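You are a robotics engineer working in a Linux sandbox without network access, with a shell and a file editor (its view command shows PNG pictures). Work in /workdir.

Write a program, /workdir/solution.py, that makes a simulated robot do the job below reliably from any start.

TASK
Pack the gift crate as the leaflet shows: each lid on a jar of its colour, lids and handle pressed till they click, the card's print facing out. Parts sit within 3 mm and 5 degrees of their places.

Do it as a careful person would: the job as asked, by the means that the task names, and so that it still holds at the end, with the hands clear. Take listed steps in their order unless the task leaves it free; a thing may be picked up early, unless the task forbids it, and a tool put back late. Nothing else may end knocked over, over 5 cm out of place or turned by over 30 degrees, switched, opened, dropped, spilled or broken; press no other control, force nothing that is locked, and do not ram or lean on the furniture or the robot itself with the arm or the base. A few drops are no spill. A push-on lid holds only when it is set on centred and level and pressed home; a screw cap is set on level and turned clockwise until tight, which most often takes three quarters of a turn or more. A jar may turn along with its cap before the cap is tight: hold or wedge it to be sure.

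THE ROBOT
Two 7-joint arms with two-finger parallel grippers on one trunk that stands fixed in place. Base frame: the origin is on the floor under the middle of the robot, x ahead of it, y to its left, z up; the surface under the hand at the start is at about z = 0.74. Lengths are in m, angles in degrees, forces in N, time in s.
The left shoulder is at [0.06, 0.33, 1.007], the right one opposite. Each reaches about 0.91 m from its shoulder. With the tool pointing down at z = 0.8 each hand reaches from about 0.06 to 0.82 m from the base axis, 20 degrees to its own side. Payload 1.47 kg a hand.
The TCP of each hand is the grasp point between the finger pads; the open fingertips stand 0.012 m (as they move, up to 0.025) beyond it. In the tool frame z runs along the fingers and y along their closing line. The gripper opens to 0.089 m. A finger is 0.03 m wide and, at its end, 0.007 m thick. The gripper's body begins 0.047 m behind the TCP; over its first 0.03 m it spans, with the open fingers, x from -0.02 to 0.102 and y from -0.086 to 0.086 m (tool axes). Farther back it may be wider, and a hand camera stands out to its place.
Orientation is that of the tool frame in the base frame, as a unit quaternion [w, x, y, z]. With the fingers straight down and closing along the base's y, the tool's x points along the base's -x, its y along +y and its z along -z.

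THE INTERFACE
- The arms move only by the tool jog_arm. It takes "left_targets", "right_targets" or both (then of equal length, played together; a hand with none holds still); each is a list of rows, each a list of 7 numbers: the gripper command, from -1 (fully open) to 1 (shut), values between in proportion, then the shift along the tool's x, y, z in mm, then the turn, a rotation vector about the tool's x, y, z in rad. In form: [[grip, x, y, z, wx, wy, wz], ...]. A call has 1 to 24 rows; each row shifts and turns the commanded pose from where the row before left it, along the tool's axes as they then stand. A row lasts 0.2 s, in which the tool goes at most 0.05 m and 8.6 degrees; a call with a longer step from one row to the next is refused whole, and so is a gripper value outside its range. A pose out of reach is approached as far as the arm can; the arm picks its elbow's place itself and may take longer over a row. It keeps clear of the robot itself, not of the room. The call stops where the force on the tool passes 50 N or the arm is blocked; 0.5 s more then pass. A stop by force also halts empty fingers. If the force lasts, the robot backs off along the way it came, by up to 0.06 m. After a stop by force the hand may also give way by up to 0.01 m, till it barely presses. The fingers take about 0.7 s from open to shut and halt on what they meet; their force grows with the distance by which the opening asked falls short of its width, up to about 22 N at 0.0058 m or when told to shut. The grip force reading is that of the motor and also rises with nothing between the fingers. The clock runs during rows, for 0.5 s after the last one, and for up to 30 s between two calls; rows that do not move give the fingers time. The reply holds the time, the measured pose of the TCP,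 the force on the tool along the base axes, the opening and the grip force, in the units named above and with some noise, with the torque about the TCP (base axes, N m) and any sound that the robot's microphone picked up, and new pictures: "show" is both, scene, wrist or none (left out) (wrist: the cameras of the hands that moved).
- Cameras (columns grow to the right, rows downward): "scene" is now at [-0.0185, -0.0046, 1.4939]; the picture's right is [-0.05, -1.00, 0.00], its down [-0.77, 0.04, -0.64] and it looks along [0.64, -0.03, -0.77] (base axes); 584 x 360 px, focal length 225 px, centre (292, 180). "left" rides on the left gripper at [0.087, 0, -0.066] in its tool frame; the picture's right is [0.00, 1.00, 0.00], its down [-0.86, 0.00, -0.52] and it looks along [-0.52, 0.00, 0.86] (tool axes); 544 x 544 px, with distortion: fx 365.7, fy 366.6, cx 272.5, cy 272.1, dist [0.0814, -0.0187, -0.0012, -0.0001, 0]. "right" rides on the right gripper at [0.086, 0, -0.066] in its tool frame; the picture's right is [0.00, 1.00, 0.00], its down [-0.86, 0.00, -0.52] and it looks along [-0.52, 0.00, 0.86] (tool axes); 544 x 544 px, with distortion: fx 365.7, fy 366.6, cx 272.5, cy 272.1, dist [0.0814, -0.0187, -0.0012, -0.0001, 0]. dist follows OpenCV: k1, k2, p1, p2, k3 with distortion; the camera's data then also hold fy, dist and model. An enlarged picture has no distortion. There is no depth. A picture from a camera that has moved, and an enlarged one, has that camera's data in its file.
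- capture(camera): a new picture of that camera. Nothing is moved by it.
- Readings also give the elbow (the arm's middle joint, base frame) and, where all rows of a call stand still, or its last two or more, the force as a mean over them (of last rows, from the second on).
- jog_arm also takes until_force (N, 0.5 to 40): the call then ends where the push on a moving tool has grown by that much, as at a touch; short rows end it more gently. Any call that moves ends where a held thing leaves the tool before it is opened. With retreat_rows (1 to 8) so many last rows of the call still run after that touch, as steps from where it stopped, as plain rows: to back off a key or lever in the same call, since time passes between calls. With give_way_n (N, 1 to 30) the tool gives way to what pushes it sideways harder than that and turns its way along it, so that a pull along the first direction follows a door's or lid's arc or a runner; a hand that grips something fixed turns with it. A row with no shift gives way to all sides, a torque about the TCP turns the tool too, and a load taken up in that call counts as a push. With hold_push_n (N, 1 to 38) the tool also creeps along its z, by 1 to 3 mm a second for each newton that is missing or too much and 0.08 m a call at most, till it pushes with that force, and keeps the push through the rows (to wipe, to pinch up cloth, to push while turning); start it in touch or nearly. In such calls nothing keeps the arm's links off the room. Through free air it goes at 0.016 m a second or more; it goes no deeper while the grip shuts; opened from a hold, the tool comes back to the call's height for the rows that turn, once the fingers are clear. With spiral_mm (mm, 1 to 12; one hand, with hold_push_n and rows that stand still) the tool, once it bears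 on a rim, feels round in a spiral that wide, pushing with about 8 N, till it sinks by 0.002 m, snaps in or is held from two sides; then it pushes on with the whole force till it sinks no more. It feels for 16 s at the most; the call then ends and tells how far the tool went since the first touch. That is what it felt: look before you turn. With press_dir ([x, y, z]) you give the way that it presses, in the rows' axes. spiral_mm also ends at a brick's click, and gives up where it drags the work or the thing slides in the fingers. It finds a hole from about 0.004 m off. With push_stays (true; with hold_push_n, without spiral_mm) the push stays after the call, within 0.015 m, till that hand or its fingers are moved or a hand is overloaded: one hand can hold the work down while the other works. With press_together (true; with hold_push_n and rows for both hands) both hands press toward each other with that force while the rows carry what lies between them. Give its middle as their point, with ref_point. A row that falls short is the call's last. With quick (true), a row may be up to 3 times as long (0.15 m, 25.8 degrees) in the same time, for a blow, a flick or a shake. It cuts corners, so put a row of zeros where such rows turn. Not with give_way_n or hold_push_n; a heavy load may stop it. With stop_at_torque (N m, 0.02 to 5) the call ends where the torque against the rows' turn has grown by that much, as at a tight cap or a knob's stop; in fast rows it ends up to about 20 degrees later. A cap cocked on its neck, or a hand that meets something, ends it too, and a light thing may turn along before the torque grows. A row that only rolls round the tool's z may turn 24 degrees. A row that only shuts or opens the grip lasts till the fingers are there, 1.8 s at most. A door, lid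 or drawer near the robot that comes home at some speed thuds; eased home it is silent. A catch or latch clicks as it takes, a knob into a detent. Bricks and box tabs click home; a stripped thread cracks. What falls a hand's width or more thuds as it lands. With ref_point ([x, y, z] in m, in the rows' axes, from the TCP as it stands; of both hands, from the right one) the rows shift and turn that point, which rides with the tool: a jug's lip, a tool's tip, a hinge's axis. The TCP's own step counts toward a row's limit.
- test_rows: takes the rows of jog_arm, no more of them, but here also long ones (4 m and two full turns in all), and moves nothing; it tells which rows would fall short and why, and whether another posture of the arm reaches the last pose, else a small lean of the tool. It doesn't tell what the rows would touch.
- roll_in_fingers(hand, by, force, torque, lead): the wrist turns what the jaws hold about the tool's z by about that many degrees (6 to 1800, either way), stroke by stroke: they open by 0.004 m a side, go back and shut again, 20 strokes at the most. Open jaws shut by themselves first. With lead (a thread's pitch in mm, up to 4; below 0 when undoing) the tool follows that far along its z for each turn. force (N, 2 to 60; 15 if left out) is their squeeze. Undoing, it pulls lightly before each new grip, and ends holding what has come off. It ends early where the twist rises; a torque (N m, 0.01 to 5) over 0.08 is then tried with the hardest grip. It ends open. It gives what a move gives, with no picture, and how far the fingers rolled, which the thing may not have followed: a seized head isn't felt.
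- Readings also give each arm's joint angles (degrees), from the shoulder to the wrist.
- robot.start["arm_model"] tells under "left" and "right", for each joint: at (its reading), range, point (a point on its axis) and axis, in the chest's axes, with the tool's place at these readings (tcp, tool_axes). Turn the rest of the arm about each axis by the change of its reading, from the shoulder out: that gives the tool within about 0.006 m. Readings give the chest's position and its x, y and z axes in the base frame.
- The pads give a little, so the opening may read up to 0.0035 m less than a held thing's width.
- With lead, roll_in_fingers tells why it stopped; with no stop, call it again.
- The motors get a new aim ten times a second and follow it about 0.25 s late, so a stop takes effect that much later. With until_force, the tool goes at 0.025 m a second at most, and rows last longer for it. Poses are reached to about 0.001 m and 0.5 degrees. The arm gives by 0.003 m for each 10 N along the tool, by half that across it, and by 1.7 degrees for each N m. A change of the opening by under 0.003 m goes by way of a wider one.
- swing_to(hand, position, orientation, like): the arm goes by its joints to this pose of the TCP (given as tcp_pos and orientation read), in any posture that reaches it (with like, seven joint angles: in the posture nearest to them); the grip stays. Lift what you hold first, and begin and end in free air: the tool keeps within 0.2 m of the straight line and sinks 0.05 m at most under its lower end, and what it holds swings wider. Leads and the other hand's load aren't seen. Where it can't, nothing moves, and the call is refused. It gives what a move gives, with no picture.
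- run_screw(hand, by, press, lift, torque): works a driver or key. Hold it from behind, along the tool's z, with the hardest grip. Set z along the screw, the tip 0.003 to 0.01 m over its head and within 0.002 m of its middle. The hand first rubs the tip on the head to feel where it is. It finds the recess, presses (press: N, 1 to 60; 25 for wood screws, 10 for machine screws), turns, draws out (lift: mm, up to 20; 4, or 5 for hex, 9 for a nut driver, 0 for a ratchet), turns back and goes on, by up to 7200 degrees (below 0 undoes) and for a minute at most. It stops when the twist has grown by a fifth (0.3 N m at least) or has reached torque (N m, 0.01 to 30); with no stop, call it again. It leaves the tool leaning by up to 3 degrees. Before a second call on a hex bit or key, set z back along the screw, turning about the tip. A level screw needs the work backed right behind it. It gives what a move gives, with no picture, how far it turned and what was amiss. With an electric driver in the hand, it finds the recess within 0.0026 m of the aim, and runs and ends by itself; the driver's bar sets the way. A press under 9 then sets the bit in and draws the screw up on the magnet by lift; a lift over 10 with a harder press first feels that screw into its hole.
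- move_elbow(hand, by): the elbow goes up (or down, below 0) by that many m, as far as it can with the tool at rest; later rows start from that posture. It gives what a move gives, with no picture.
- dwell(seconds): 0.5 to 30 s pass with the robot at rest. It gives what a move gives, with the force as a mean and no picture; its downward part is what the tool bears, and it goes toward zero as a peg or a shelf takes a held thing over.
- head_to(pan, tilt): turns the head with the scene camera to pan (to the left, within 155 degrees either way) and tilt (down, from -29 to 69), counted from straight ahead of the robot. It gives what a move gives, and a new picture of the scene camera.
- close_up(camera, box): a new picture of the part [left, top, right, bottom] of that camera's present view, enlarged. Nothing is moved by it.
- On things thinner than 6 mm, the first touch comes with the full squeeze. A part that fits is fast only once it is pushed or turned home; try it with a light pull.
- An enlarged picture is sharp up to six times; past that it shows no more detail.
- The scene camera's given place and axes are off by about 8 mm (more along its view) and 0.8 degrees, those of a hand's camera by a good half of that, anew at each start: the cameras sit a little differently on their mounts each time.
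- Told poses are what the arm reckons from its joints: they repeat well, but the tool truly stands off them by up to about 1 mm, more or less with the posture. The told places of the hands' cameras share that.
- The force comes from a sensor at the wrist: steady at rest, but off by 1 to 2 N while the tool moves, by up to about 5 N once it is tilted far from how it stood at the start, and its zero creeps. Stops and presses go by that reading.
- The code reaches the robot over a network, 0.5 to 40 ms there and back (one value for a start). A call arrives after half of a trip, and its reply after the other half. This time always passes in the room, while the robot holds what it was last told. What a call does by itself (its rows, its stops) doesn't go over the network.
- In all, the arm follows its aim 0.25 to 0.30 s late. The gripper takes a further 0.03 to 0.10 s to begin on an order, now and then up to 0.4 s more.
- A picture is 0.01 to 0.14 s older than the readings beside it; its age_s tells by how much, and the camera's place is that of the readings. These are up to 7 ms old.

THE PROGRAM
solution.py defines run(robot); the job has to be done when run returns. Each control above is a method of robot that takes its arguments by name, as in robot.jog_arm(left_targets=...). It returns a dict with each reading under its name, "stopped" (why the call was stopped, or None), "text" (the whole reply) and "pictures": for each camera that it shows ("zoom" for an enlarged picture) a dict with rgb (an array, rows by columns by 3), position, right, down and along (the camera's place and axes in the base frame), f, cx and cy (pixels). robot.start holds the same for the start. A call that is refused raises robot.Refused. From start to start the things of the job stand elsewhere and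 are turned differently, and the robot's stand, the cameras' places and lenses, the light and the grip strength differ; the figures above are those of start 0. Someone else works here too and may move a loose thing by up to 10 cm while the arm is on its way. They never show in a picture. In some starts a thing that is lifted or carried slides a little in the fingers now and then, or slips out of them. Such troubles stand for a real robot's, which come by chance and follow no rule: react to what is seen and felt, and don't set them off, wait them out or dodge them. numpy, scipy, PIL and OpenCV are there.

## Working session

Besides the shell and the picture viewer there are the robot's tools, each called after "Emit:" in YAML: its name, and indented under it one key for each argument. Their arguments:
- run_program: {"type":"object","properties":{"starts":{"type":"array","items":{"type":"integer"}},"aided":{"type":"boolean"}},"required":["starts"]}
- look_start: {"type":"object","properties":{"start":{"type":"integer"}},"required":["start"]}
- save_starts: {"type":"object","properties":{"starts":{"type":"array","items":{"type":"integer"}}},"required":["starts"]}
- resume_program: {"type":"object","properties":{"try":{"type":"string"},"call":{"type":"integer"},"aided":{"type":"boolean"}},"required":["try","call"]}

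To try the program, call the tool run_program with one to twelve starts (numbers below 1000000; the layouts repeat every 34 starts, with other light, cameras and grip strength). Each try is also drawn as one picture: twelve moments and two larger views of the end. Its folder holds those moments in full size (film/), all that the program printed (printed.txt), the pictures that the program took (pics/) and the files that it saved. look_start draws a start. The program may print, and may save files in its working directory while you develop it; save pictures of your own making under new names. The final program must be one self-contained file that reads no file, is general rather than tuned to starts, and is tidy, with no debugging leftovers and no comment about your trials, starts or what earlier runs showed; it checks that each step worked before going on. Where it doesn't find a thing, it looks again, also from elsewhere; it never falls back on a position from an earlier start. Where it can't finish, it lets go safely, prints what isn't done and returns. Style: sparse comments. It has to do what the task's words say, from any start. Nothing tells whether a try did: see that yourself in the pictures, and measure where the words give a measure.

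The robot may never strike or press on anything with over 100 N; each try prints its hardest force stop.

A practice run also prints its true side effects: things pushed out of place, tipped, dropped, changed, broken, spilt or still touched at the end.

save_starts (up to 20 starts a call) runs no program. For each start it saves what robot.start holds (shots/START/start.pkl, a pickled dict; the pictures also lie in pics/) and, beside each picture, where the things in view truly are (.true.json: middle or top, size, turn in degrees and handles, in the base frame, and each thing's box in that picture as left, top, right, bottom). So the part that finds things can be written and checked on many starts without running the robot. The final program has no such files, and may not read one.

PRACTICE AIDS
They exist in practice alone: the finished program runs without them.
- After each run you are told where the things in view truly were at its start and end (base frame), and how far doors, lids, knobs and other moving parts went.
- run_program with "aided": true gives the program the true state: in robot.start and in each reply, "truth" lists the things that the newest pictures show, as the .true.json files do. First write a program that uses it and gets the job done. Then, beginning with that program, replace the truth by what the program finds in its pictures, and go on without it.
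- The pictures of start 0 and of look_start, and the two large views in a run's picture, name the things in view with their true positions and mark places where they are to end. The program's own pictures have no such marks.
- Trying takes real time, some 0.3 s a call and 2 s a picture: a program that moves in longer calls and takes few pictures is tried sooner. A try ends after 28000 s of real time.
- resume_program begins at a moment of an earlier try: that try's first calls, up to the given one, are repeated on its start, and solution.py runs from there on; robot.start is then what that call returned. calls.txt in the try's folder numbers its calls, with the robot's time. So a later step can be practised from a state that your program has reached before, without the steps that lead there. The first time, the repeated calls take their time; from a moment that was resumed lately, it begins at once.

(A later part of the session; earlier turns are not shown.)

Emit:
run_program:
  starts: [11,3]
  aided: true

```text
start 11: the program ran to its end; ended at 870 s after 610 calls; force stops 0; side effects: gc chilli1 lid is still touched; picture: runs/016_start11/film.png
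truly, at the start (base frame, m): gift crate middle [0.59, -0.06, 0.764], turned -90.0 degrees; long divider middle [0.728, 0.22, 0.766], turned -90.0 degrees; short divider middle [0.654, 0.22, 0.766], turned 0.0 degrees; short divider middle [0.691, 0.22, 0.766], turned 0.0 degrees; chilli jar middle [0.605, 0.136, 0.786], turned 26.0 degrees; chilli jar middle [0.793, 0.286, 0.782], turned 39.0 degrees; celery jar middle [0.355, 0.198, 0.782], turned -130.0 degrees; celery jar middle [0.367, 0.082, 0.782], turned -160.0 degrees; cheese jar middle [0.589, 0.314, 0.786], turned 157.0 degrees; cheese jar middle [0.543, 0.225, 0.786], turned 22.0 degrees; gift card middle [0.732, -0.304, 0.774], turned -90.0 degrees; red lid middle [0.514, -0.346, 0.75], turned -90.0 degrees; red lid middle [0.456, 0.001, 0.746], turned 114.0 degrees; green lid middle [0.396, -0.428, 0.746], turned -83.0 degrees; green lid middle [0.664, -0.315, 0.75], turned 6.0 degrees; yellow lid middle [0.714, -0.102, 0.746], turned -172.0 degrees
truly, at the end (base frame, m): gift crate middle [0.59, -0.061, 0.764], turned -90.0 degrees; long divider middle [0.594, -0.061, 0.767], turned -90.0 degrees; short divider middle [0.594, -0.093, 0.767], turned 90.0 degrees; short divider middle [0.594, -0.029, 0.767], turned -90.0 degrees; chilli jar middle [0.622, 0.003, 0.789], turned -20.0 degrees; chilli jar middle [0.563, 0.004, 0.789], turned 0.0 degrees; celery jar middle [0.626, -0.06, 0.789], turned -168.0 degrees; celery jar middle [0.561, -0.06, 0.789], turned -145.0 degrees; cheese jar middle [0.627, -0.126, 0.789], turned 96.0 degrees; cheese jar middle [0.563, -0.125, 0.789], turned 59.0 degrees; gift card middle [0.732, -0.304, 0.774], turned -90.0 degrees; red lid middle [0.514, -0.346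, 0.75], turned -90.0 degrees; red lid middle [0.627, -0.003, 0.843], turned 8.0 degrees; green lid middle [0.396, -0.428, 0.746], turned -83.0 degrees; green lid middle [0.626, -0.06, 0.829], turned 40.0 degrees; yellow lid middle [0.627, -0.126, 0.829], turned -166.0 degrees
[149|20] weak yellow jar 0.65 0.71
[178|22] yellow jar off [2.4 2.4]
[243|28] yellow jar off [1.2 0.9]
[247|29] weak red jar 0.63 0.97
[379|40] yellow lid off [0.4 1.9]
[403|42] green lid (0, 0) short -1.7 snap
[440|46] yellow lid off [0.4 2. ]
[470|48] red lid (0, 0) short 2.3 
[476|48] red lid (1.5, 0) short 2.8 
[483|48] red lid (-1.5, 0) short 3.3 
[490|48] red lid (0, 1.5) short 2.6 
[497|48] red lid (0, -1.5) short 2.7 
[504|48] red lid (3, 0) short 2.4 
[509|48] red lid (-3, 0) short 5.2 
[510|48] Trying again: the red lid would not go home.
[568|59] red lid (0, 0) short 2.7 
[574|59] red lid (1.5, 0) short 2.7 
[581|59] red lid (-1.5, 0) short 2.9 
[588|59] red lid (0, 1.5) short 2.5 
[595|59] red lid (0, -1.5) short 2.8 
[602|59] red lid (3, 0) short 2.6 
[609|59] red lid (-3, 0) short 5.0 
[610|59] Trying again: the red lid would not go home.
[610|59] e "solution.py", line 1487, in run
    try: _run(_Spy(robot))
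         ~~~~^^^^^^^^^^^^^
  File "solution.py", line 1460, in run
    Packer(robot).work()
    ~~~~~~~~~~~~~~~~~~^^
  File "solution.py", line 1449, in work
    self.pack(places)
    ~~~~~~~~~^^^^^^^^
  File "solution.py", line 1421, in pack
    self.seat(arm, place)
    ~~~~~~~~~^^^^^^^^^^^^
  File "solution.py", line 1393, in seat
    raise Trouble(f"the {place} would not go home")
<run_path>.Trouble: the red lid would not go home

[610|59] calls 610 cpu 70

start 3: the program ran to its end; ended at 860 s after 610 calls; force stops 0; side effects: none; picture: runs/016_start3/film.png
truly, at the start (base frame, m): gift crate middle [0.585, -0.047, 0.764], turned -85.0 degrees; long divider middle [0.731, 0.233, 0.766], turned -89.0 degrees; short divider middle [0.657, 0.232, 0.766], turned 1.0 degrees; short divider middle [0.694, 0.232, 0.766], turned 1.0 degrees; chilli jar middle [0.373, 0.11, 0.782], turned -18.0 degrees; chilli jar middle [0.516, 0.15, 0.786], turned -9.0 degrees; celery jar middle [0.514, 0.31, 0.786], turned -89.0 degrees; celery jar middle [0.598, 0.151, 0.786], turned 111.0 degrees; cheese jar middle [0.597, 0.27, 0.786], turned 88.0 degrees; cheese jar middle [0.515, 0.23, 0.786], turned -49.0 degrees; gift card middle [0.732, -0.304, 0.774], turned -90.0 degrees; red lid middle [0.42, -0.171, 0.746], turned 82.0 degrees; red lid middle [0.728, -0.123, 0.746], turned 75.0 degrees; green lid middle [0.425, 0.028, 0.746], turned -169.0 degrees; green lid middle [0.618, -0.245, 0.75], turned 2.0 degrees; yellow lid middle [0.382, -0.263, 0.746], turned -143.0 degrees
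truly, at the end (base frame, m): gift crate middle [0.585, -0.045, 0.764], turned -85.0 degrees; long divider middle [0.589, -0.044, 0.767], turned -85.0 degrees; short divider middle [0.586, -0.013, 0.767], turned 95.0 degrees; short divider middle [0.592, -0.076, 0.767], turned 95.0 degrees; chilli jar middle [0.552, 0.017, 0.789], turned -20.0 degrees; chilli jar middle [0.616, 0.023, 0.789], turned -41.0 degrees; celery jar middle [0.559, -0.047, 0.789], turned -107.0 degrees; celery jar middle [0.621, -0.041, 0.789], turned 78.0 degrees; cheese jar middle [0.627, -0.104, 0.789], turned 29.0 degrees; cheese jar middle [0.563, -0.111, 0.789], turned -44.0 degrees; gift card middle [0.519, -0.051, 0.78], turned -84.0 degrees; red lid middle [0.616, 0.023, 0.829], turned 90.0 degrees; red lid middle [0.552, 0.017, 0.829], turned 87.0 degrees; green lid middle [0.621, -0.041, 0.829], turned 166.0 degrees; green lid middle [0.559, -0.047, 0.829], turned -38.0 degrees; yellow lid middle [0.627, -0.104, 0.829], turned -152.0 degrees
[77|12] long divider (0, 0) short 4.1 
[84|12] long divider (1.5, 0) short 2.6 
[90|12] long divider (-1.5, 0) short 41.8 
[96|12] long divider (0, 1.5) short 40.8 
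[102|12] long divider (0, -1.5) short 38.2 
[106|12] long divider (3, 0) short 1.5 
[197|21] yellow jar (0, 0) short 1.5 
[203|22] yellow jar off [0.7 1.6]
[234|25] green jar off [1.5 1.3]
[238|26] weak yellow jar 0.64 0.73
[260|27] yellow jar (0, 0) short 1.7 
[298|32] weak green jar 0.67 0.97
[395|40] yellow lid off [-1.7  1.2]
[424|43] green lid off [-1.   0.9]
[485|49] red lid off [-1.1  1.3]
[512|52] green lid off [0.4 1.5]
[610|61] calls 610 cpu 64
```

```bash
cd /workdir/dev; cat build.sh; wc -l p*.py; cat p0_head.py p1_model.py p2_arm.py
```

```text
#!/bin/sh
cd /workdir/dev; cat p[0-9]_*.py > ../solution.py; [ "$1" = dbg ] && cat dbg.py >> ../solution.py; python -m py_compile ../solution.py && wc -l ../solution.py
   77 p0_head.py
  119 p1_model.py
  127 p2_arm.py
  127 p3_view.py
  141 p4_shape.py
   98 p5_fit.py
  106 p6_find.py
  203 p7_plan.py
   89 p8_bench.py
  373 p9_task.py
 1460 total
"""Packs the gift crate in the leaflet's order: dividers, jars, lids, handle, card."""
import copy
import itertools
from dataclasses import dataclass
from functools import cache, cached_property

import cv2
import numpy as np
from scipy.spatial.transform import Rotation


# ---------------------------------------------------------------- rigid motions

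def frame(position=(0, 0, 0), rotation=None):
    T = np.eye(4)
    T[:3, 3] = position
    if rotation is not None:
        T[:3, :3] = rotation
    return T


def shift(x=0.0, y=0.0, z=0.0):
    return frame((x, y, z))


def turn(axis, degrees):
    c, s = np.cos(np.radians(degrees)), np.sin(np.radians(degrees))
    i, j = {"x": (1, 2), "y": (2, 0), "z": (0, 1)}[axis]
    T = np.eye(4)
    T[i, i], T[i, j], T[j, i], T[j, j] = c, -s, s, c
    return T


def twist(six):
    return frame(six[:3], cv2.Rodrigues(np.array(six[3:6], float))[0])


def inverse(T):
    return frame(-T[:3, :3].T @ T[:3, 3], T[:3, :3].T)


def apply(T, points):
    return np.asarray(points, float) @ T[:3, :3].T + T[:3, 3]


def rotvec(R):
    return Rotation.from_matrix(R[:3, :3]).as_rotvec()


def heading(T):
    return np.degrees(np.arctan2(T[1, 0], T[0, 0]))


def wrap(degrees):
    return (degrees + 180) % 360 - 180


def unit(v):
    return v / np.maximum(np.linalg.norm(v, axis=-1, keepdims=True), 1e-12)


def apart(A, B):
    """Distance (m) and angle (degrees) between two poses."""
    return np.linalg.norm(A[:3, 3] - B[:3, 3]), np.degrees(np.linalg.norm(rotvec(A[:3, :3].T @ B[:3, :3])))


def span(half, step):
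    n = int(round(half / step))
    return np.arange(-n, n + 1) * step


def freedom(shifts, turns):
    """How far a pose may be off: along its axes in mm, about them in degrees."""
    return np.r_[np.broadcast_to(shifts, 3) / 1000, np.radians(np.broadcast_to(turns, 3))]


STANDING = freedom((10, 10, 0.1), (0.02, 0.02, 10))

# ---------------------------------------------------------------- solids

TABLE = 0.74
TRAY_FLOOR = 0.004
DOWN = turn("y", 180)


@dataclass
class Solid:
    """A box, or a cylinder about its own z."""
    pose: np.ndarray
    half: np.ndarray
    round: bool = False

    def at(self, T):
        return Solid(T @ self.pose, self.half, self.round)

    @cached_property
    def bounds(self):
        size = np.abs(self.pose[:3, :3]) @ self.half
        return self.pose[:3, 3] - size, self.pose[:3, 3] + size

    def distance(self, points):
        q = np.abs((points - self.pose[:3, 3]) @ self.pose[:3, :3])
        if self.round:
            q = np.stack([np.hypot(q[..., 0], q[..., 1]), q[..., 2]], -1) - self.half[1:]
        else:
            q = q - self.half
        return np.linalg.norm(np.maximum(q, 0), axis=-1) + np.minimum(q.max(-1), 0)

    def may_hide(self, eye, points):
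        to, rays = self.pose[:3, 3] - eye, unit(points - eye)
        return (to @ to - (rays @ to).max() ** 2) < (np.linalg.norm(self.half) + 0.005) ** 2

    def hides(self, eye, points, grow=0.0):
        back = inverse(self.pose)
        o = apply(back, eye)
        d = apply(back, points) - o
        d = np.where(np.abs(d) < 1e-9, 1e-9, d)
        half = self.half + grow
        a, b = (-half - o) / d, (half - o) / d
        enter, leave = np.minimum(a, b).max(-1), np.maximum(a, b).min(-1)
        if self.round:
            dd = (d[..., :2] ** 2).sum(-1)
            mid = -(d[..., :2] @ o[:2]) / dd
            chord = mid ** 2 - (o[:2] @ o[:2] - half[0] ** 2) / dd
            root = np.sqrt(np.maximum(chord, 0))
            enter, leave = np.maximum(enter, mid - root), np.minimum(leave, mid + root)
        return (enter < leave) & (enter < 1) & (leave > 0)

    def skin(self, spacing):
        axes = [np.linspace(-h, h, int(np.ceil(2 * h / spacing)) + 1) for h in self.half]
        p = np.stack(np.meshgrid(*axes), -1).reshape(-1, 3)
        p = p[(np.abs(p) > self.half - 1e-9).any(1)]
        if self.round:
            p[:, :2] = unit(p[:, :2]) * np.abs(p[:, :2]).max(1, keepdims=True)
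        return apply(self.pose, p)


def block(x, y, z):
    """A box given by its extents in mm; a single number stands for plus and minus that."""
    ends = np.array([(-e, e) if np.isscalar(e) else sorted(e) for e in (x, y, z)]) / 1000
    return Solid(frame(ends.mean(1)), (ends[:, 1] - ends[:, 0]) / 2)


def drum(radius, z):
    return Solid(block(radius, radius, z).pose, block(radius, radius, z).half, True)


def link(a, b, width, thickness):
    """A bar between two points (mm) of the tool's y-z plane."""
    a, b = np.array([0, *a]) / 1000, np.array([0, *b]) / 1000
    pose = frame((a + b) / 2) @ turn("x", np.degrees(np.arctan2(b[2] - a[2], b[1] - a[1])))
    return Solid(pose, np.array([width / 2000, np.linalg.norm(b - a) / 2, thickness / 2000]))


def fingertip(opening):
    """How far the fingertips stand beyond the TCP."""
    return np.sqrt(0.052 ** 2 - (opening / 2 - 0.010) ** 2) - 0.0268


def finger_solids(opening):
    w, tip = opening * 500, fingertip(opening) * 1000
    pivot = (w + 12, tip - 47)
    knuckle = (np.interp(w, (0, 22, 44), (48, 66, 81)), np.interp(w, (0, 22, 44), (-41, -50, -67)))
    one = [block(15, (w, w + 7), (tip - 40, tip)), block(8, (w + 7, w + 14), (tip - 42, tip - 8)),
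           block(14, (w + 2, w + 20), (tip - 54, tip - 40)), link(pivot, (22, -52), 28, 12),
           link(pivot, knuckle, 16, 13), link(knuckle, (45, -82), 16, 14)]
    return one + [s.at(turn("z", 180)) for s in one]


PALM = [block((-24, 30), 54, (-90, -47)), block((-36, 38), 56, (-150, -90)), drum(50, (-200, -150)),
        drum(68, (-310, -190)), block((-56, -30), 16, (-126, -78))]
CAMERA_MOUNT = [block(14, 14, 14).at(shift(0.092, 0, -0.083) @ turn("y", -31)),
                block(30, 7, 7).at(shift(0.060, 0, -0.104) @ turn("y", -31))]


def hand_solids(T, opening):
    return [s.at(T) for s in finger_solids(opening) + PALM + CAMERA_MOUNT]


@cache
def hand_points(*openings):
    fingers = [s.skin(0.005) for opening in openings for s in finger_solids(opening)]
    return np.vstack(fingers + [s.skin(0.014) for s in PALM + CAMERA_MOUNT])


def clearance(points, solids, limit=0.03):
    """Smallest distance from the points to the solids, counted up to limit."""
    points = points[points[:, 2] < max((s.bounds[1][2] for s in solids), default=0) + limit]
    low, high = points.min(0, initial=9) - limit, points.max(0, initial=-9) + limit
    best = limit
    for s in solids:
        a, b = s.bounds
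        if (a < high).all() and (b > low).all():
            near = points[points[:, 2] < b[2] + limit]
            best = min(best, s.distance(near).min(initial=limit))
    return best

# ---------------------------------------------------------------- arms

MAX_OPENING = 0.0888
STRETCH = (0.19, 0.643)
ROLL_LIMIT = 150


class Trouble(Exception):
    """A step did not work; it may be tried again."""


def tool_pose(position, yaw, tilt=0.0):
    """Fingers down, turned about the vertical, then tilted about their closing line."""
    return frame(position) @ turn("z", yaw) @ DOWN @ turn("y", tilt)


def yaw_and_swing(T):
    q = Rotation.from_matrix((T @ DOWN)[:3, :3]).as_quat()
    yaw = np.degrees(2 * np.arctan2(q[2], q[3]))
    return yaw, rotvec(turn("z", -yaw) @ T @ DOWN)


def between(A, B, extra_turn=0, step=0.045):
    """Poses from A (left out) to B; whatever is upright in the hand at both ends stays so."""
    (ya, sa), (yb, sb) = yaw_and_swing(A), yaw_and_swing(B)
    spin = wrap(yb - ya) + extra_turn
    angle = np.hypot(spin, np.degrees(np.linalg.norm(sb - sa)))
    n = int(max(1, np.ceil(apart(A, B)[0] / step - 1e-6), np.ceil(angle / 7.5)))
    return [frame(A[:3, 3] + f * (B[:3, 3] - A[:3, 3])) @ turn("z", ya + f * spin)
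            @ twist([0, 0, 0, *(sa + f * (sb - sa))]) @ DOWN for f in np.arange(1, n + 1) / n]


class Arm:
    def __init__(self, robot, side, readings):
        self.robot, self.side, self.readings = robot, side, readings
        self.sign = 1 if side == "left" else -1
        self.shoulder = np.array(readings["chest position"]) + robot.start["arm_model"][side]["point"][0]
        self.rest = tool_pose((0.34, 0.60 * self.sign, 1.03), 130 * self.sign)
        self.camera = None
        self.aim = self.pose
        self.command = -1.0
        self.heard = ""
        self.load = None
        self.grasp = None

    @property
    def pose(self):
        w, x, y, z = self.readings[self.side + "_orientation"]
        return frame(self.readings[self.side + "_tcp_pos"], Rotation.from_quat([x, y, z, w]).as_matrix())

    @property
    def opening(self):
        return self.readings[self.side + "_width"]

    @property
    def points(self):
        """The skin of the hand and of its load, in the tool's axes."""
        points = hand_points(round(self.opening, 3))
        return np.vstack([points, apply(self.grasp, self.load.shape.skin)]) if self.load else points

    def posture(self, T):
        """Distance from shoulder to wrist, and the last joint's angle, with the elbow up."""
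        x, y, z = (T[:3, 3] - 0.247 * T[:3, 2] - self.shoulder) @ T[:3, :3]
        return np.hypot(z, np.hypot(x, y) - 0.0757), self.sign * np.degrees(np.arctan2(y, x))

    def reaches(self, T, spare=0.0):
        stretch, roll = self.posture(T)
        return STRETCH[0] + spare < stretch < STRETCH[1] - spare and abs(roll) < ROLL_LIMIT

    def drawn_in(self, T):
        """The nearest pose at the same height that the arm can stretch to."""
        inward = unit((self.shoulder - T[:3, 3]) * [1, 1, 0])
        for _ in range(6):
            T = frame(inward * max(0, self.posture(T)[0] - STRETCH[1])) @ T
        return T

    def note(self, reply):
        self.readings.update({k: v for k, v in reply.items() if k != "pictures"})
        self.heard += str(reply.get("heard", ""))
        return reply

    def follow(self, poses, **options):
        """Runs through the poses; returns why the arm stopped, if it did."""
        poses = [T for A, B in zip([self.aim] + poses, poses) for T in between(A, B, step=0.049)]
        for i in range(0, len(poses), 24):
            rows = []
            for T in poses[i:i + 24]:
                step = inverse(self.aim) @ T
                rows.append([self.command, *(step[:3, 3] * 1000).tolist(), *rotvec(step).tolist()])
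                self.aim = T
            reply = self.note(self.robot.jog_arm(**{self.side + "_targets": rows}, **options))
            miss = inverse(self.aim) @ self.pose
            if reply["stopped"] or np.greater(apart(self.aim, self.pose), (0.005, 2.5)).any():
                self.aim = self.pose
                return reply["stopped"] or "fell short"
            self.aim = self.aim @ twist(0.5 * np.r_[miss[:3, 3], rotvec(miss)])
        return None

    def move(self, T, step=0.045, **options):
        return self.follow(between(self.aim, T, step=step), **options)

    def column(self, T, step):
        """Poses straight up or down to T, bent inward only where the arm is too short."""
        heights = self.aim[2, 3] - T[2, 3]
        base = T if heights > 0 else shift(z=-heights) @ self.aim
        return [self.drawn_in(shift(z=h) @ base) for h in np.linspace(heights, 0, int(abs(heights) / step) + 2)[1:]]

    def settle(self, T, tolerance=0.0005):
        for _ in range(4):
            if np.less(apart(self.pose, T), (tolerance, 0.4)).all():
                return
            if self.move(T, step=0.02):
                raise Trouble("the hand did not get to its pose")

    def swing(self, T):
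        wrist = T[:3, 3] - 0.247 * T[:3, 2] - self.shoulder
        like = [-self.sign * np.degrees(np.arctan2(wrist[1], wrist[0])), 10, 0, 100, 0, 75, self.posture(T)[1]]
        x, y, z, w = Rotation.from_matrix(T[:3, :3]).as_quat().tolist()
        self.note(self.robot.swing_to(hand=self.side, position=T[:3, 3].tolist(), orientation=[w, x, y, z],
                                      like=[float(a) for a in like]))
        self.aim = self.pose

    def open_to(self, opening):
        self.command = float(np.clip(1 - 2 * opening / MAX_OPENING, -1, 1))
        self.note(self.robot.jog_arm(**{self.side + "_targets": [[self.command, 0, 0, 0, 0, 0, 0]]}))
```

```bash
cd /workdir/dev; cat p3_view.py p4_shape.py p5_fit.py
```

```text
# ---------------------------------------------------------------- pictures

class Camera:
    """mount is its told pose in the tool's axes; error is how it truly sits from there."""

    def __init__(self, name, mount=None):
        self.name, self.mount = name, mount
        self.play = freedom((4, 4, 8), 0.5) if mount is None else freedom((3, 3, 6), 0.35)
        self.error = np.zeros(6)
        self.white = None


def told_pose(picture):
    u, _, v = np.linalg.svd(np.array([picture["right"], picture["down"], picture["along"]]).T)
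    return frame(picture["position"], u @ v)


def white_of(rgb):
    """The colour of the table and the wall: the commonest tint among the brighter pixels."""
    pixels = rgb[::4, ::4].reshape(-1, 3) + 1
    pixels = pixels[(pixels.min(1) > np.percentile(pixels.min(1), 60)) & (pixels.max(1) < 250)]
    tint = pixels / pixels.mean(1, keepdims=True)
    return np.median(tint[np.ptp(tint, axis=1) <= np.median(np.ptp(tint, axis=1)) + 0.1], axis=0)


class View:
    """One picture, with the robot's own parts that may stand in its way."""

    def __init__(self, camera, picture, body=(), tool=None):
        self.camera, self.body, self.tool = camera, list(body), tool
        self.told = told_pose(picture) if tool is None else tool @ camera.mount
        self.focal = float(picture["f"]), float(picture.get("fy", picture["f"]))
        self.centre = float(picture["cx"]), float(picture["cy"])
        self.lens = [float(k) for k in picture.get("dist", np.zeros(5))]
        self.rgb = picture["rgb"].astype(np.float32)
        self.size = np.array(self.rgb.shape[1::-1], np.int32)
        if camera.white is None:
            camera.white = white_of(self.rgb)
        self.smooth = cv2.GaussianBlur(np.sqrt(self.rgb + 8) * 16, (0, 0), 0.7)

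    @property
    def pose(self):
        return self.told @ twist(self.camera.error)

    @property
    def eye(self):
        return self.pose[:3, 3]

    def unhidden(self, T):
        """This view without the robot's parts, in other axes."""
        view = copy.copy(self)
        view.told, view.body = T @ self.told, []
        return view

    def project(self, points):
        back = inverse(self.pose).astype(points.dtype)
        x, y, z = np.moveaxis(points @ back[:3, :3].T + back[:3, 3], -1, 0)
        x, y = (np.clip(a / np.maximum(z, 1e-3), -1.4, 1.4) for a in (x, y))
        (k1, k2, p1, p2), (fx, fy), (cx, cy) = self.lens[:4], self.focal, self.centre
        r2 = x * x + y * y
        scale = 1 + r2 * (k1 + k2 * r2) + 2 * (p2 * x + p1 * y)
        return np.stack([(x * scale + p2 * r2) * fx + cx, (y * scale + p1 * r2) * fy + cy], -1)

    def pixels(self, points):
        uv = np.clip((self.project(points) + 0.5).astype(np.int32), 0, self.size - 1)
        return uv[..., 0], uv[..., 1]

    def pixel_size(self, point):
        return np.linalg.norm(point - self.eye) / self.focal[0]

    def shows(self, points, solids=(), grow=0.001, anywhere=False):
        """Which points the solids leave in sight; with anywhere, the frame and the robot don't count."""
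        uv, eye = self.project(points), self.eye
        seen = ((uv > 4) & (uv < self.size - 5)).all(-1) | anywhere
        for group, margin in (([] if anywhere else self.body, 0.002), (solids, grow)):
            for s in group:
                if seen.any() and s.may_hide(eye, points[seen]):
                    seen[seen] = ~s.hides(eye, points[seen], margin)
        return seen

    @cached_property
    def masks(self):
        balanced = cv2.GaussianBlur(self.rgb, (0, 0), 0.7) / self.camera.white.astype(np.float32)
        hue, saturation, value = np.moveaxis(cv2.cvtColor(balanced, cv2.COLOR_RGB2HSV), 2, 0)
        glare, shade = value > 1.2 * np.median(value), value < 0.6 * np.median(value)

        def within(low, high, least, most=1.0):
            return ((hue - low) % 360 < high - low) & (saturation > least) & (saturation <= most)

        return {"red": within(-20, np.where(shade, 22, 16), np.where(glare, 0.2, 0.45)),
                "green": within(117, 168, np.where(glare, 0.16, 0.3)),
                "yellow": within(40, 66, np.where(glare, 0.25, 0.62)), "blue": within(185, 232, 0.42),
                "wood": within(26, 75, 0.3, 0.7), "sticks": within(14, 48, 0.3), "brown": within(-5, 33, np.where(glare, 0.1, 0.2)),
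                "plain": saturation < 0.33}

    def coloured(self, colour, points):
        u, v = self.pixels(points)
        return self.masks[colour][v, u]

    def normals(self, points, tangents):
        return unit(self.project(points + 1e-4 * tangents) - self.project(points))[:, ::-1] * [1, -1]

    @cached_property
    def edges(self):
        """How much of an edge each pixel is, from 0 to 1, for eight directions."""
        gx, gy = (cv2.Sobel(self.smooth, -1, *d) / 8 for d in ((1, 0), (0, 1)))
        across = np.stack([np.linalg.norm(gx * np.cos(a) + gy * np.sin(a), axis=2)
                           for a in np.arange(8, dtype=np.float32) * np.float32(np.pi / 8)], -1)
        strength = np.maximum(across - np.roll(across, 4, -1), 0)
        return cv2.GaussianBlur(strength / (strength + 5), (0, 0), 0.8)

    def nearest_edges(self, points, tangents, reach):
        """For each point of an outline: whether an edge runs near it, that edge's pixel and its normal."""
        uv, n = self.project(points), self.normals(points, tangents)
        steps = span(reach + 1, 0.5)
        profile = 0
        for k in (-2, -1, 0, 1, 2):
            at = (uv[:, None] + steps[:, None] * n[:, None] + k * n[:, None, ::-1] * [1, -1]).astype(np.float32)
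            profile = profile + cv2.remap(self.smooth, at[..., 0], at[..., 1], cv2.INTER_CUBIC) / 5
        slope = np.linalg.norm(profile[:, 2:] - profile[:, :-2], axis=2)
        a, b, c, steps = slope[:, :-2], slope[:, 1:-1], slope[:, 2:], steps[2:-2]
        peaks = np.where((b >= a) & (b > c), b * np.exp(-0.5 * (steps / reach) ** 2), 0)
        best = np.arange(len(uv)), peaks.argmax(1)
        offset = steps[best[1]] + 0.25 * (a - c)[best] / np.minimum((a - 2 * b + c)[best], -1e-6)
        return peaks[best] > 2.5, uv + offset[:, None] * n, n


# ---------------------------------------------------------------- the things of the job

def polyline(*corners, spacing=4.0):
    """Rows of point, direction and facing along lines between corners given in mm."""
    out = []
    for a, b in zip(np.array(corners[:-1], float), np.array(corners[1:], float)):
        length = np.linalg.norm(b - a)
        at = np.linspace(2, length - 2, int(round(length / spacing))) if length > 8 else length * np.array([0.4, 0.6])
        out += [np.r_[(a + s * (b - a) / length) / 1000, (b - a) / length, 0, 0, 0] for s in at]
    return np.array(out)


def rectangle(x, y, z, spacing=4.0):
    (x0, x1), (y0, y1) = [(-e, e) if np.isscalar(e) else e for e in (x, y)]
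    return polyline((x0, y0, z), (x1, y0, z), (x1, y1, z), (x0, y1, z), (x0, y0, z), spacing=spacing)


def circle(radius, z, facing=0, count=48):
    """facing: 1 for a line that shows only from outside, -1 only from inside."""
    a = np.arange(count) * 2 * np.pi / count
    out, along = np.c_[np.cos(a), np.sin(a), 0 * a], np.c_[-np.sin(a), np.cos(a), 0 * a]
    return np.c_[(out * radius + [0, 0, z]) / 1000, along, out * facing]


def plate(half, thickness, height, bevel=0):
    """The edges of an upright plate."""
    x, y, top = half - bevel, thickness / 2, height - bevel
    lines = [polyline((-x, k * y, height), (x, k * y, height), spacing=5) for k in (1, -1)]
    lines += [polyline((j * half, k * y, top), (j * half, k * y, bevel), spacing=2.5) for j in (1, -1) for k in (1, -1)]
    return lines + [polyline((j * x, -y, height), (j * x, y, height)) for j in (1, -1)]


def moved(T, lines):
    return np.c_[apply(T, lines[:, :3]), lines[:, 3:6] @ T[:3, :3].T, lines[:, 6:] @ T[:3, :3].T]


def facing(lines, eye, least=0.15):
    return lines[~lines[:, 6:].any(1) | ((unit(eye - lines[:, :3]) * lines[:, 6:]).sum(1) > least)]


@dataclass(eq=False)
class Shape:
    """Origin in the middle of the underside, x along the length, z up."""
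    name: str
    solids: list
    lines: list
    opaque: list = None
    side: tuple = None
    paint: list = None
    bare: list = None

    def at(self, T):
        return [s.at(T) for s in self.solids]

    @cached_property
    def skin(self):
        return np.vstack([s.skin(0.008) for s in self.solids])

    def visible(self, lines, T, view, others):
        lines = facing(np.vstack(lines), apply(inverse(T), view.eye))
        points = apply(T, lines[:, :3])
        own = [s.at(T) for s in self.opaque or self.solids]
        shown = view.shows(points, own, -0.0006, anywhere=True)
        return lines[shown & view.shows(points, others)], shown.sum()

    def outline(self, T, view, others=()):
        """The points and directions, in the shape's axes, of the edges that the view can show."""
        lines = list(self.lines)
        if self.side:
            (radius, low, high), (x, y, _) = self.side, apply(inverse(T), view.eye) * 1000
            for k in (1, -1) if np.hypot(x, y) > 2 * radius else ():
                a = np.arctan2(y, x) + k * np.arccos(radius / np.hypot(x, y))
                lines.append(polyline(*[(radius * np.cos(a), radius * np.sin(a), z) for z in (low, high)], spacing=3))
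        lines = self.visible(lines, T, view, others)[0]
        return lines[:, :3], lines[:, 3:6]


BOTH = (1, -1)
LEANING = turn("y", -60)

CRATE = Shape(
    "crate",
    [block(100, 68, (0, 7)), block(46, (-77, -68), (0, 25))]
    + [s for k in BOTH for s in (block(100.5, (62 * k, 68.6 * k), (0, 48)), block((93.9 * k, 100.5 * k), 68, (0, 48)),
                                 block((100 * k, 113 * k), 16, (0, 47)))],
    [rectangle(100.5, 68.6, 48), rectangle(93.9, 62.0, 48)])
TRAY = Shape(
    "tray",
    [block(140, 125, (0, 4))] + [s for k in BOTH for s in (block(140, (119 * k, 125 * k), (0, 12)),
                                                           block((134 * k, 140 * k), 125, (0, 12)))],
    [polyline(*ends, spacing=8) for k in BOTH for ends in (((-128, 125 * k, 11), (128, 125 * k, 11)),
                                                           ((140 * k, -113, 11), (140 * k, 113, 11)))])
LEAFLET = Shape(
    "leaflet",
    [block((0, 297), 210, (-30, 0)).at(LEANING), block((90, 150), 210, (0, 150)), block((45, 150), 210, (0, 75))],
    [moved(LEANING, rectangle((1, 297), 210, 0, spacing=10))])
WALL = Shape("wall", [block((190, 300), 1500, (0, 800))], [])
LONG = Shape("long divider", [block(93, 2, (0, 40))], plate(93, 4, 40, 2))
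SHORT = Shape("short divider", [block(61, 2, (0, 40))], plate(61, 4, 40, 2))
CARD = Shape("card", [block(40, 1.5, (0, 56))], plate(40, 3, 56))
HANDLE = Shape(
    "handle",
    [block(108.3, 8.5, (106.6, 118.6))] + [block((101.3 * k, 108.3 * k), 8, (0, 107)) for k in BOTH],
    [rectangle(108.3, 8.3, 118.6)] + [polyline((108.3 * j, 8 * k, 105), (108.3 * j, 8 * k, 25)) for j in BOTH for k in BOTH])
JAR = Shape(
    "jar", [drum(26, (0, 73)), drum(23.5, (73, 85))],
    [circle(26, 12, 1), circle(26, 46, 1), circle(26, 50, count=64)],
    opaque=[drum(26, (8, 49)), drum(20, (49, 80))], side=(26, 8, 50),
    paint=[circle(26, z, 1, 36) for z in (16, 26, 42)], bare=[circle(26, 60, 1, 36), circle(29, -3, 1, 36)])
STICKS = [circle(radius, 82, 0, 9) for radius in (5, 11)] + [circle(20, z, 1, 24) for z in (62, 74)]
LID = Shape(
    "lid", [drum(26.5, (0, 12))], [circle(26.5, 12, count=64)], side=(26.5, 1, 12),
    paint=[circle(radius, 12, 0, radius) for radius in (7, 15, 23)], bare=[circle(33, 12, -1, 36), circle(33, 0, 1, 36)])
PADS = Shape("fingertips", [], [polyline(*ends, spacing=1.5) for k in BOTH for ends in (
    ((12, 44.85 * k, 11.4), (-14, 44.85 * k, 11.4)), ((-15.6, 44.85 * k, 10), (-15.6, 44.85 * k, -17)),
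    ((15, 51.9 * k, 12), (15, 51.9 * k, -4)), ((15, 44.4 * k, 10.3), (15, 52.9 * k, 10.3)))])

COLOURS = ("red", "green", "yellow")
ACROSS = turn("z", -90)
CLIPS = ([(LONG, shift(0.118, 0, 0.006) @ ACROSS), (SHORT, shift(0.081, 0, 0.006) @ ACROSS),
          (SHORT, shift(0.044, 0, 0.006) @ ACROSS)],
         [(HANDLE, shift(0, -0.088, 0.006)), (CARD, shift(0.122, 0.036, 0.006) @ ACROSS)])


@dataclass(eq=False)
class Part:
    shape: Shape
    pose: np.ndarray
    colour: str = ""
    quality: float = 1.0
    blur: float = 0.01
    place: np.ndarray = None

    def __str__(self):
        return f"{self.colour} {self.shape.name}".strip()

    @property
    def solids(self):
        return self.shape.at(self.pose)


# ---------------------------------------------------------------- fitting shapes to pictures

def search(shape, T, views, others=(), x=0.0, y=0.0, z=0.0, spins=(0.0,), axis="z"):
    """The pose near T whose outline lies best on edges, and how well (0 to 1)."""
    step = 1.5 * min(view.pixel_size(T[:3, 3]) for view in views)
    shifts = np.stack(np.meshgrid(span(x, step), span(y, step), span(z, 1.5 * step)), -1).reshape(-1, 3)
    moves = (shifts @ T[:3, :3].T).astype(np.float32)[:, None]
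    outlines = [shape.outline(T, view, others) for view in views]
    best = 0.0, T
    for spin in spins:
        turned, total, count = T @ turn(axis, spin), 0.0, 0
        for view, (points, tangents) in zip(views, outlines):
            every = 1 + len(points) // 80
            points, tangents = apply(turned, points[::every]), tangents[::every] @ turned[:3, :3].T
            if len(points):
                nx, ny = view.normals(points, tangents).T
                way = np.rint(np.arctan2(ny, nx) * 8 / np.pi).astype(int) % 8
                u, v = view.pixels(points.astype(np.float32) + moves)
                total, count = total + view.edges[v, u, way].sum(1), count + len(points)
        if count and total.max() / count > best[0]:
            best = total.max() / count, T @ frame(shifts[total.argmax()]) @ turn(axis, spin)
    return best[1], best[0]


@dataclass
class Matches:
    """Outline points of a shape and the edges found for them in one view."""
    view: View
    points: np.ndarray
    pixels: np.ndarray
    normals: np.ndarray
    sought: int

    def errors(self, T):
        return ((self.view.project(apply(T, self.points)) - self.pixels) * self.normals).sum(1)


def match(shape, T, view, others, reach):
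    points, tangents = shape.outline(T, view, others)
    if not len(points):
        return Matches(view, points, np.zeros((0, 2)), np.zeros((0, 2)), 0)
    found, pixels, normals = view.nearest_edges(apply(T, points), tangents @ T[:3, :3].T, reach)
    return Matches(view, points[found], pixels[found], normals[found], len(points))


def solve(errors, p, scale=0.6):
    """Least squares that gives little weight to stray edges; the unknowns are counted in their freedoms."""
    for _ in range(6):
        e, unknowns = errors(p), np.eye(len(p))
        J = np.array([errors(p + 1e-4 * d) - e for d in unknowns]) / 1e-4
        weighed = J / (1 + (e / scale) ** 2)
        p = p - np.linalg.solve(weighed @ J.T + unknowns, weighed @ e + p)
    return p


def fit(shape, T, views, others=(), free=STANDING, reaches=(3, 2, 1.5)):
    """The pose refined on the edges, the share of the outline that they bear out, and its number of points."""
    start, p = T, np.zeros(6)
    for reach in reaches:
        matches = [match(shape, T, view, others, reach) for view in views]
        p = solve(lambda p: np.concatenate([m.errors(start @ twist(free * p)) for m in matches]), p, reach / 3)
        T = start @ twist(free * p)
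    sought = sum(m.sought for m in matches)
    return T, sum((np.abs(m.errors(T)) < 1).sum() for m in matches) / max(sought, 1), sought


def sighting(shape, T, view, others=()):
    """The edges of a shape near T in a view whose camera is not yet calibrated."""
    T = fit(shape, T, [view], others, freedom(4, 1))[0]
    m = match(shape, T, view, others, 1.5)
    good = np.abs(m.errors(T)) < 1
    return Matches(view, m.points[good], m.pixels[good], m.normals[good], m.sought)


def adjust(camera, pads, rims=(), crate=np.eye(4), free=STANDING):
    """Sets the camera's error from sightings of the fingertips and of the crate; returns the crate's pose."""
    def errors(p):
        camera.error = camera.play * p[:6]
        return np.concatenate([m.errors(np.eye(4)) for m in pads] + [0.4 * m.errors(crate @ twist(free * p[6:])) for m in rims])

    p = solve(errors, solve(errors, np.r_[camera.error / camera.play, np.zeros(6)], 100), 1)
    errors(p)
    return crate @ twist(free * p[6:])


def calibrate(camera, views, crate, others=()):
    """Finds how a hand's camera sits, from its open fingertips and the crate's rim; returns the crate's pose."""
    bare = [view.unhidden(inverse(view.tool)) for view in views]
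    T, _ = search(PADS, np.eye(4), bare[:3], (), 0.014, 0.011, 0.018)
    pads = [sighting(PADS, T, view) for view in bare]
    adjust(camera, pads)
    rims = [sighting(CRATE, search(CRATE, crate, [view], others, 0.03, 0.03, 0, span(4, 1))[0], view, others) for view in views]
    rims = [m for m in rims if len(m.points) > max(60, 0.5 * m.sought)]
    if len(rims) < 2:
        raise Trouble("the crate does not show in the hand's camera")
    return adjust(camera, pads, rims, crate)
```

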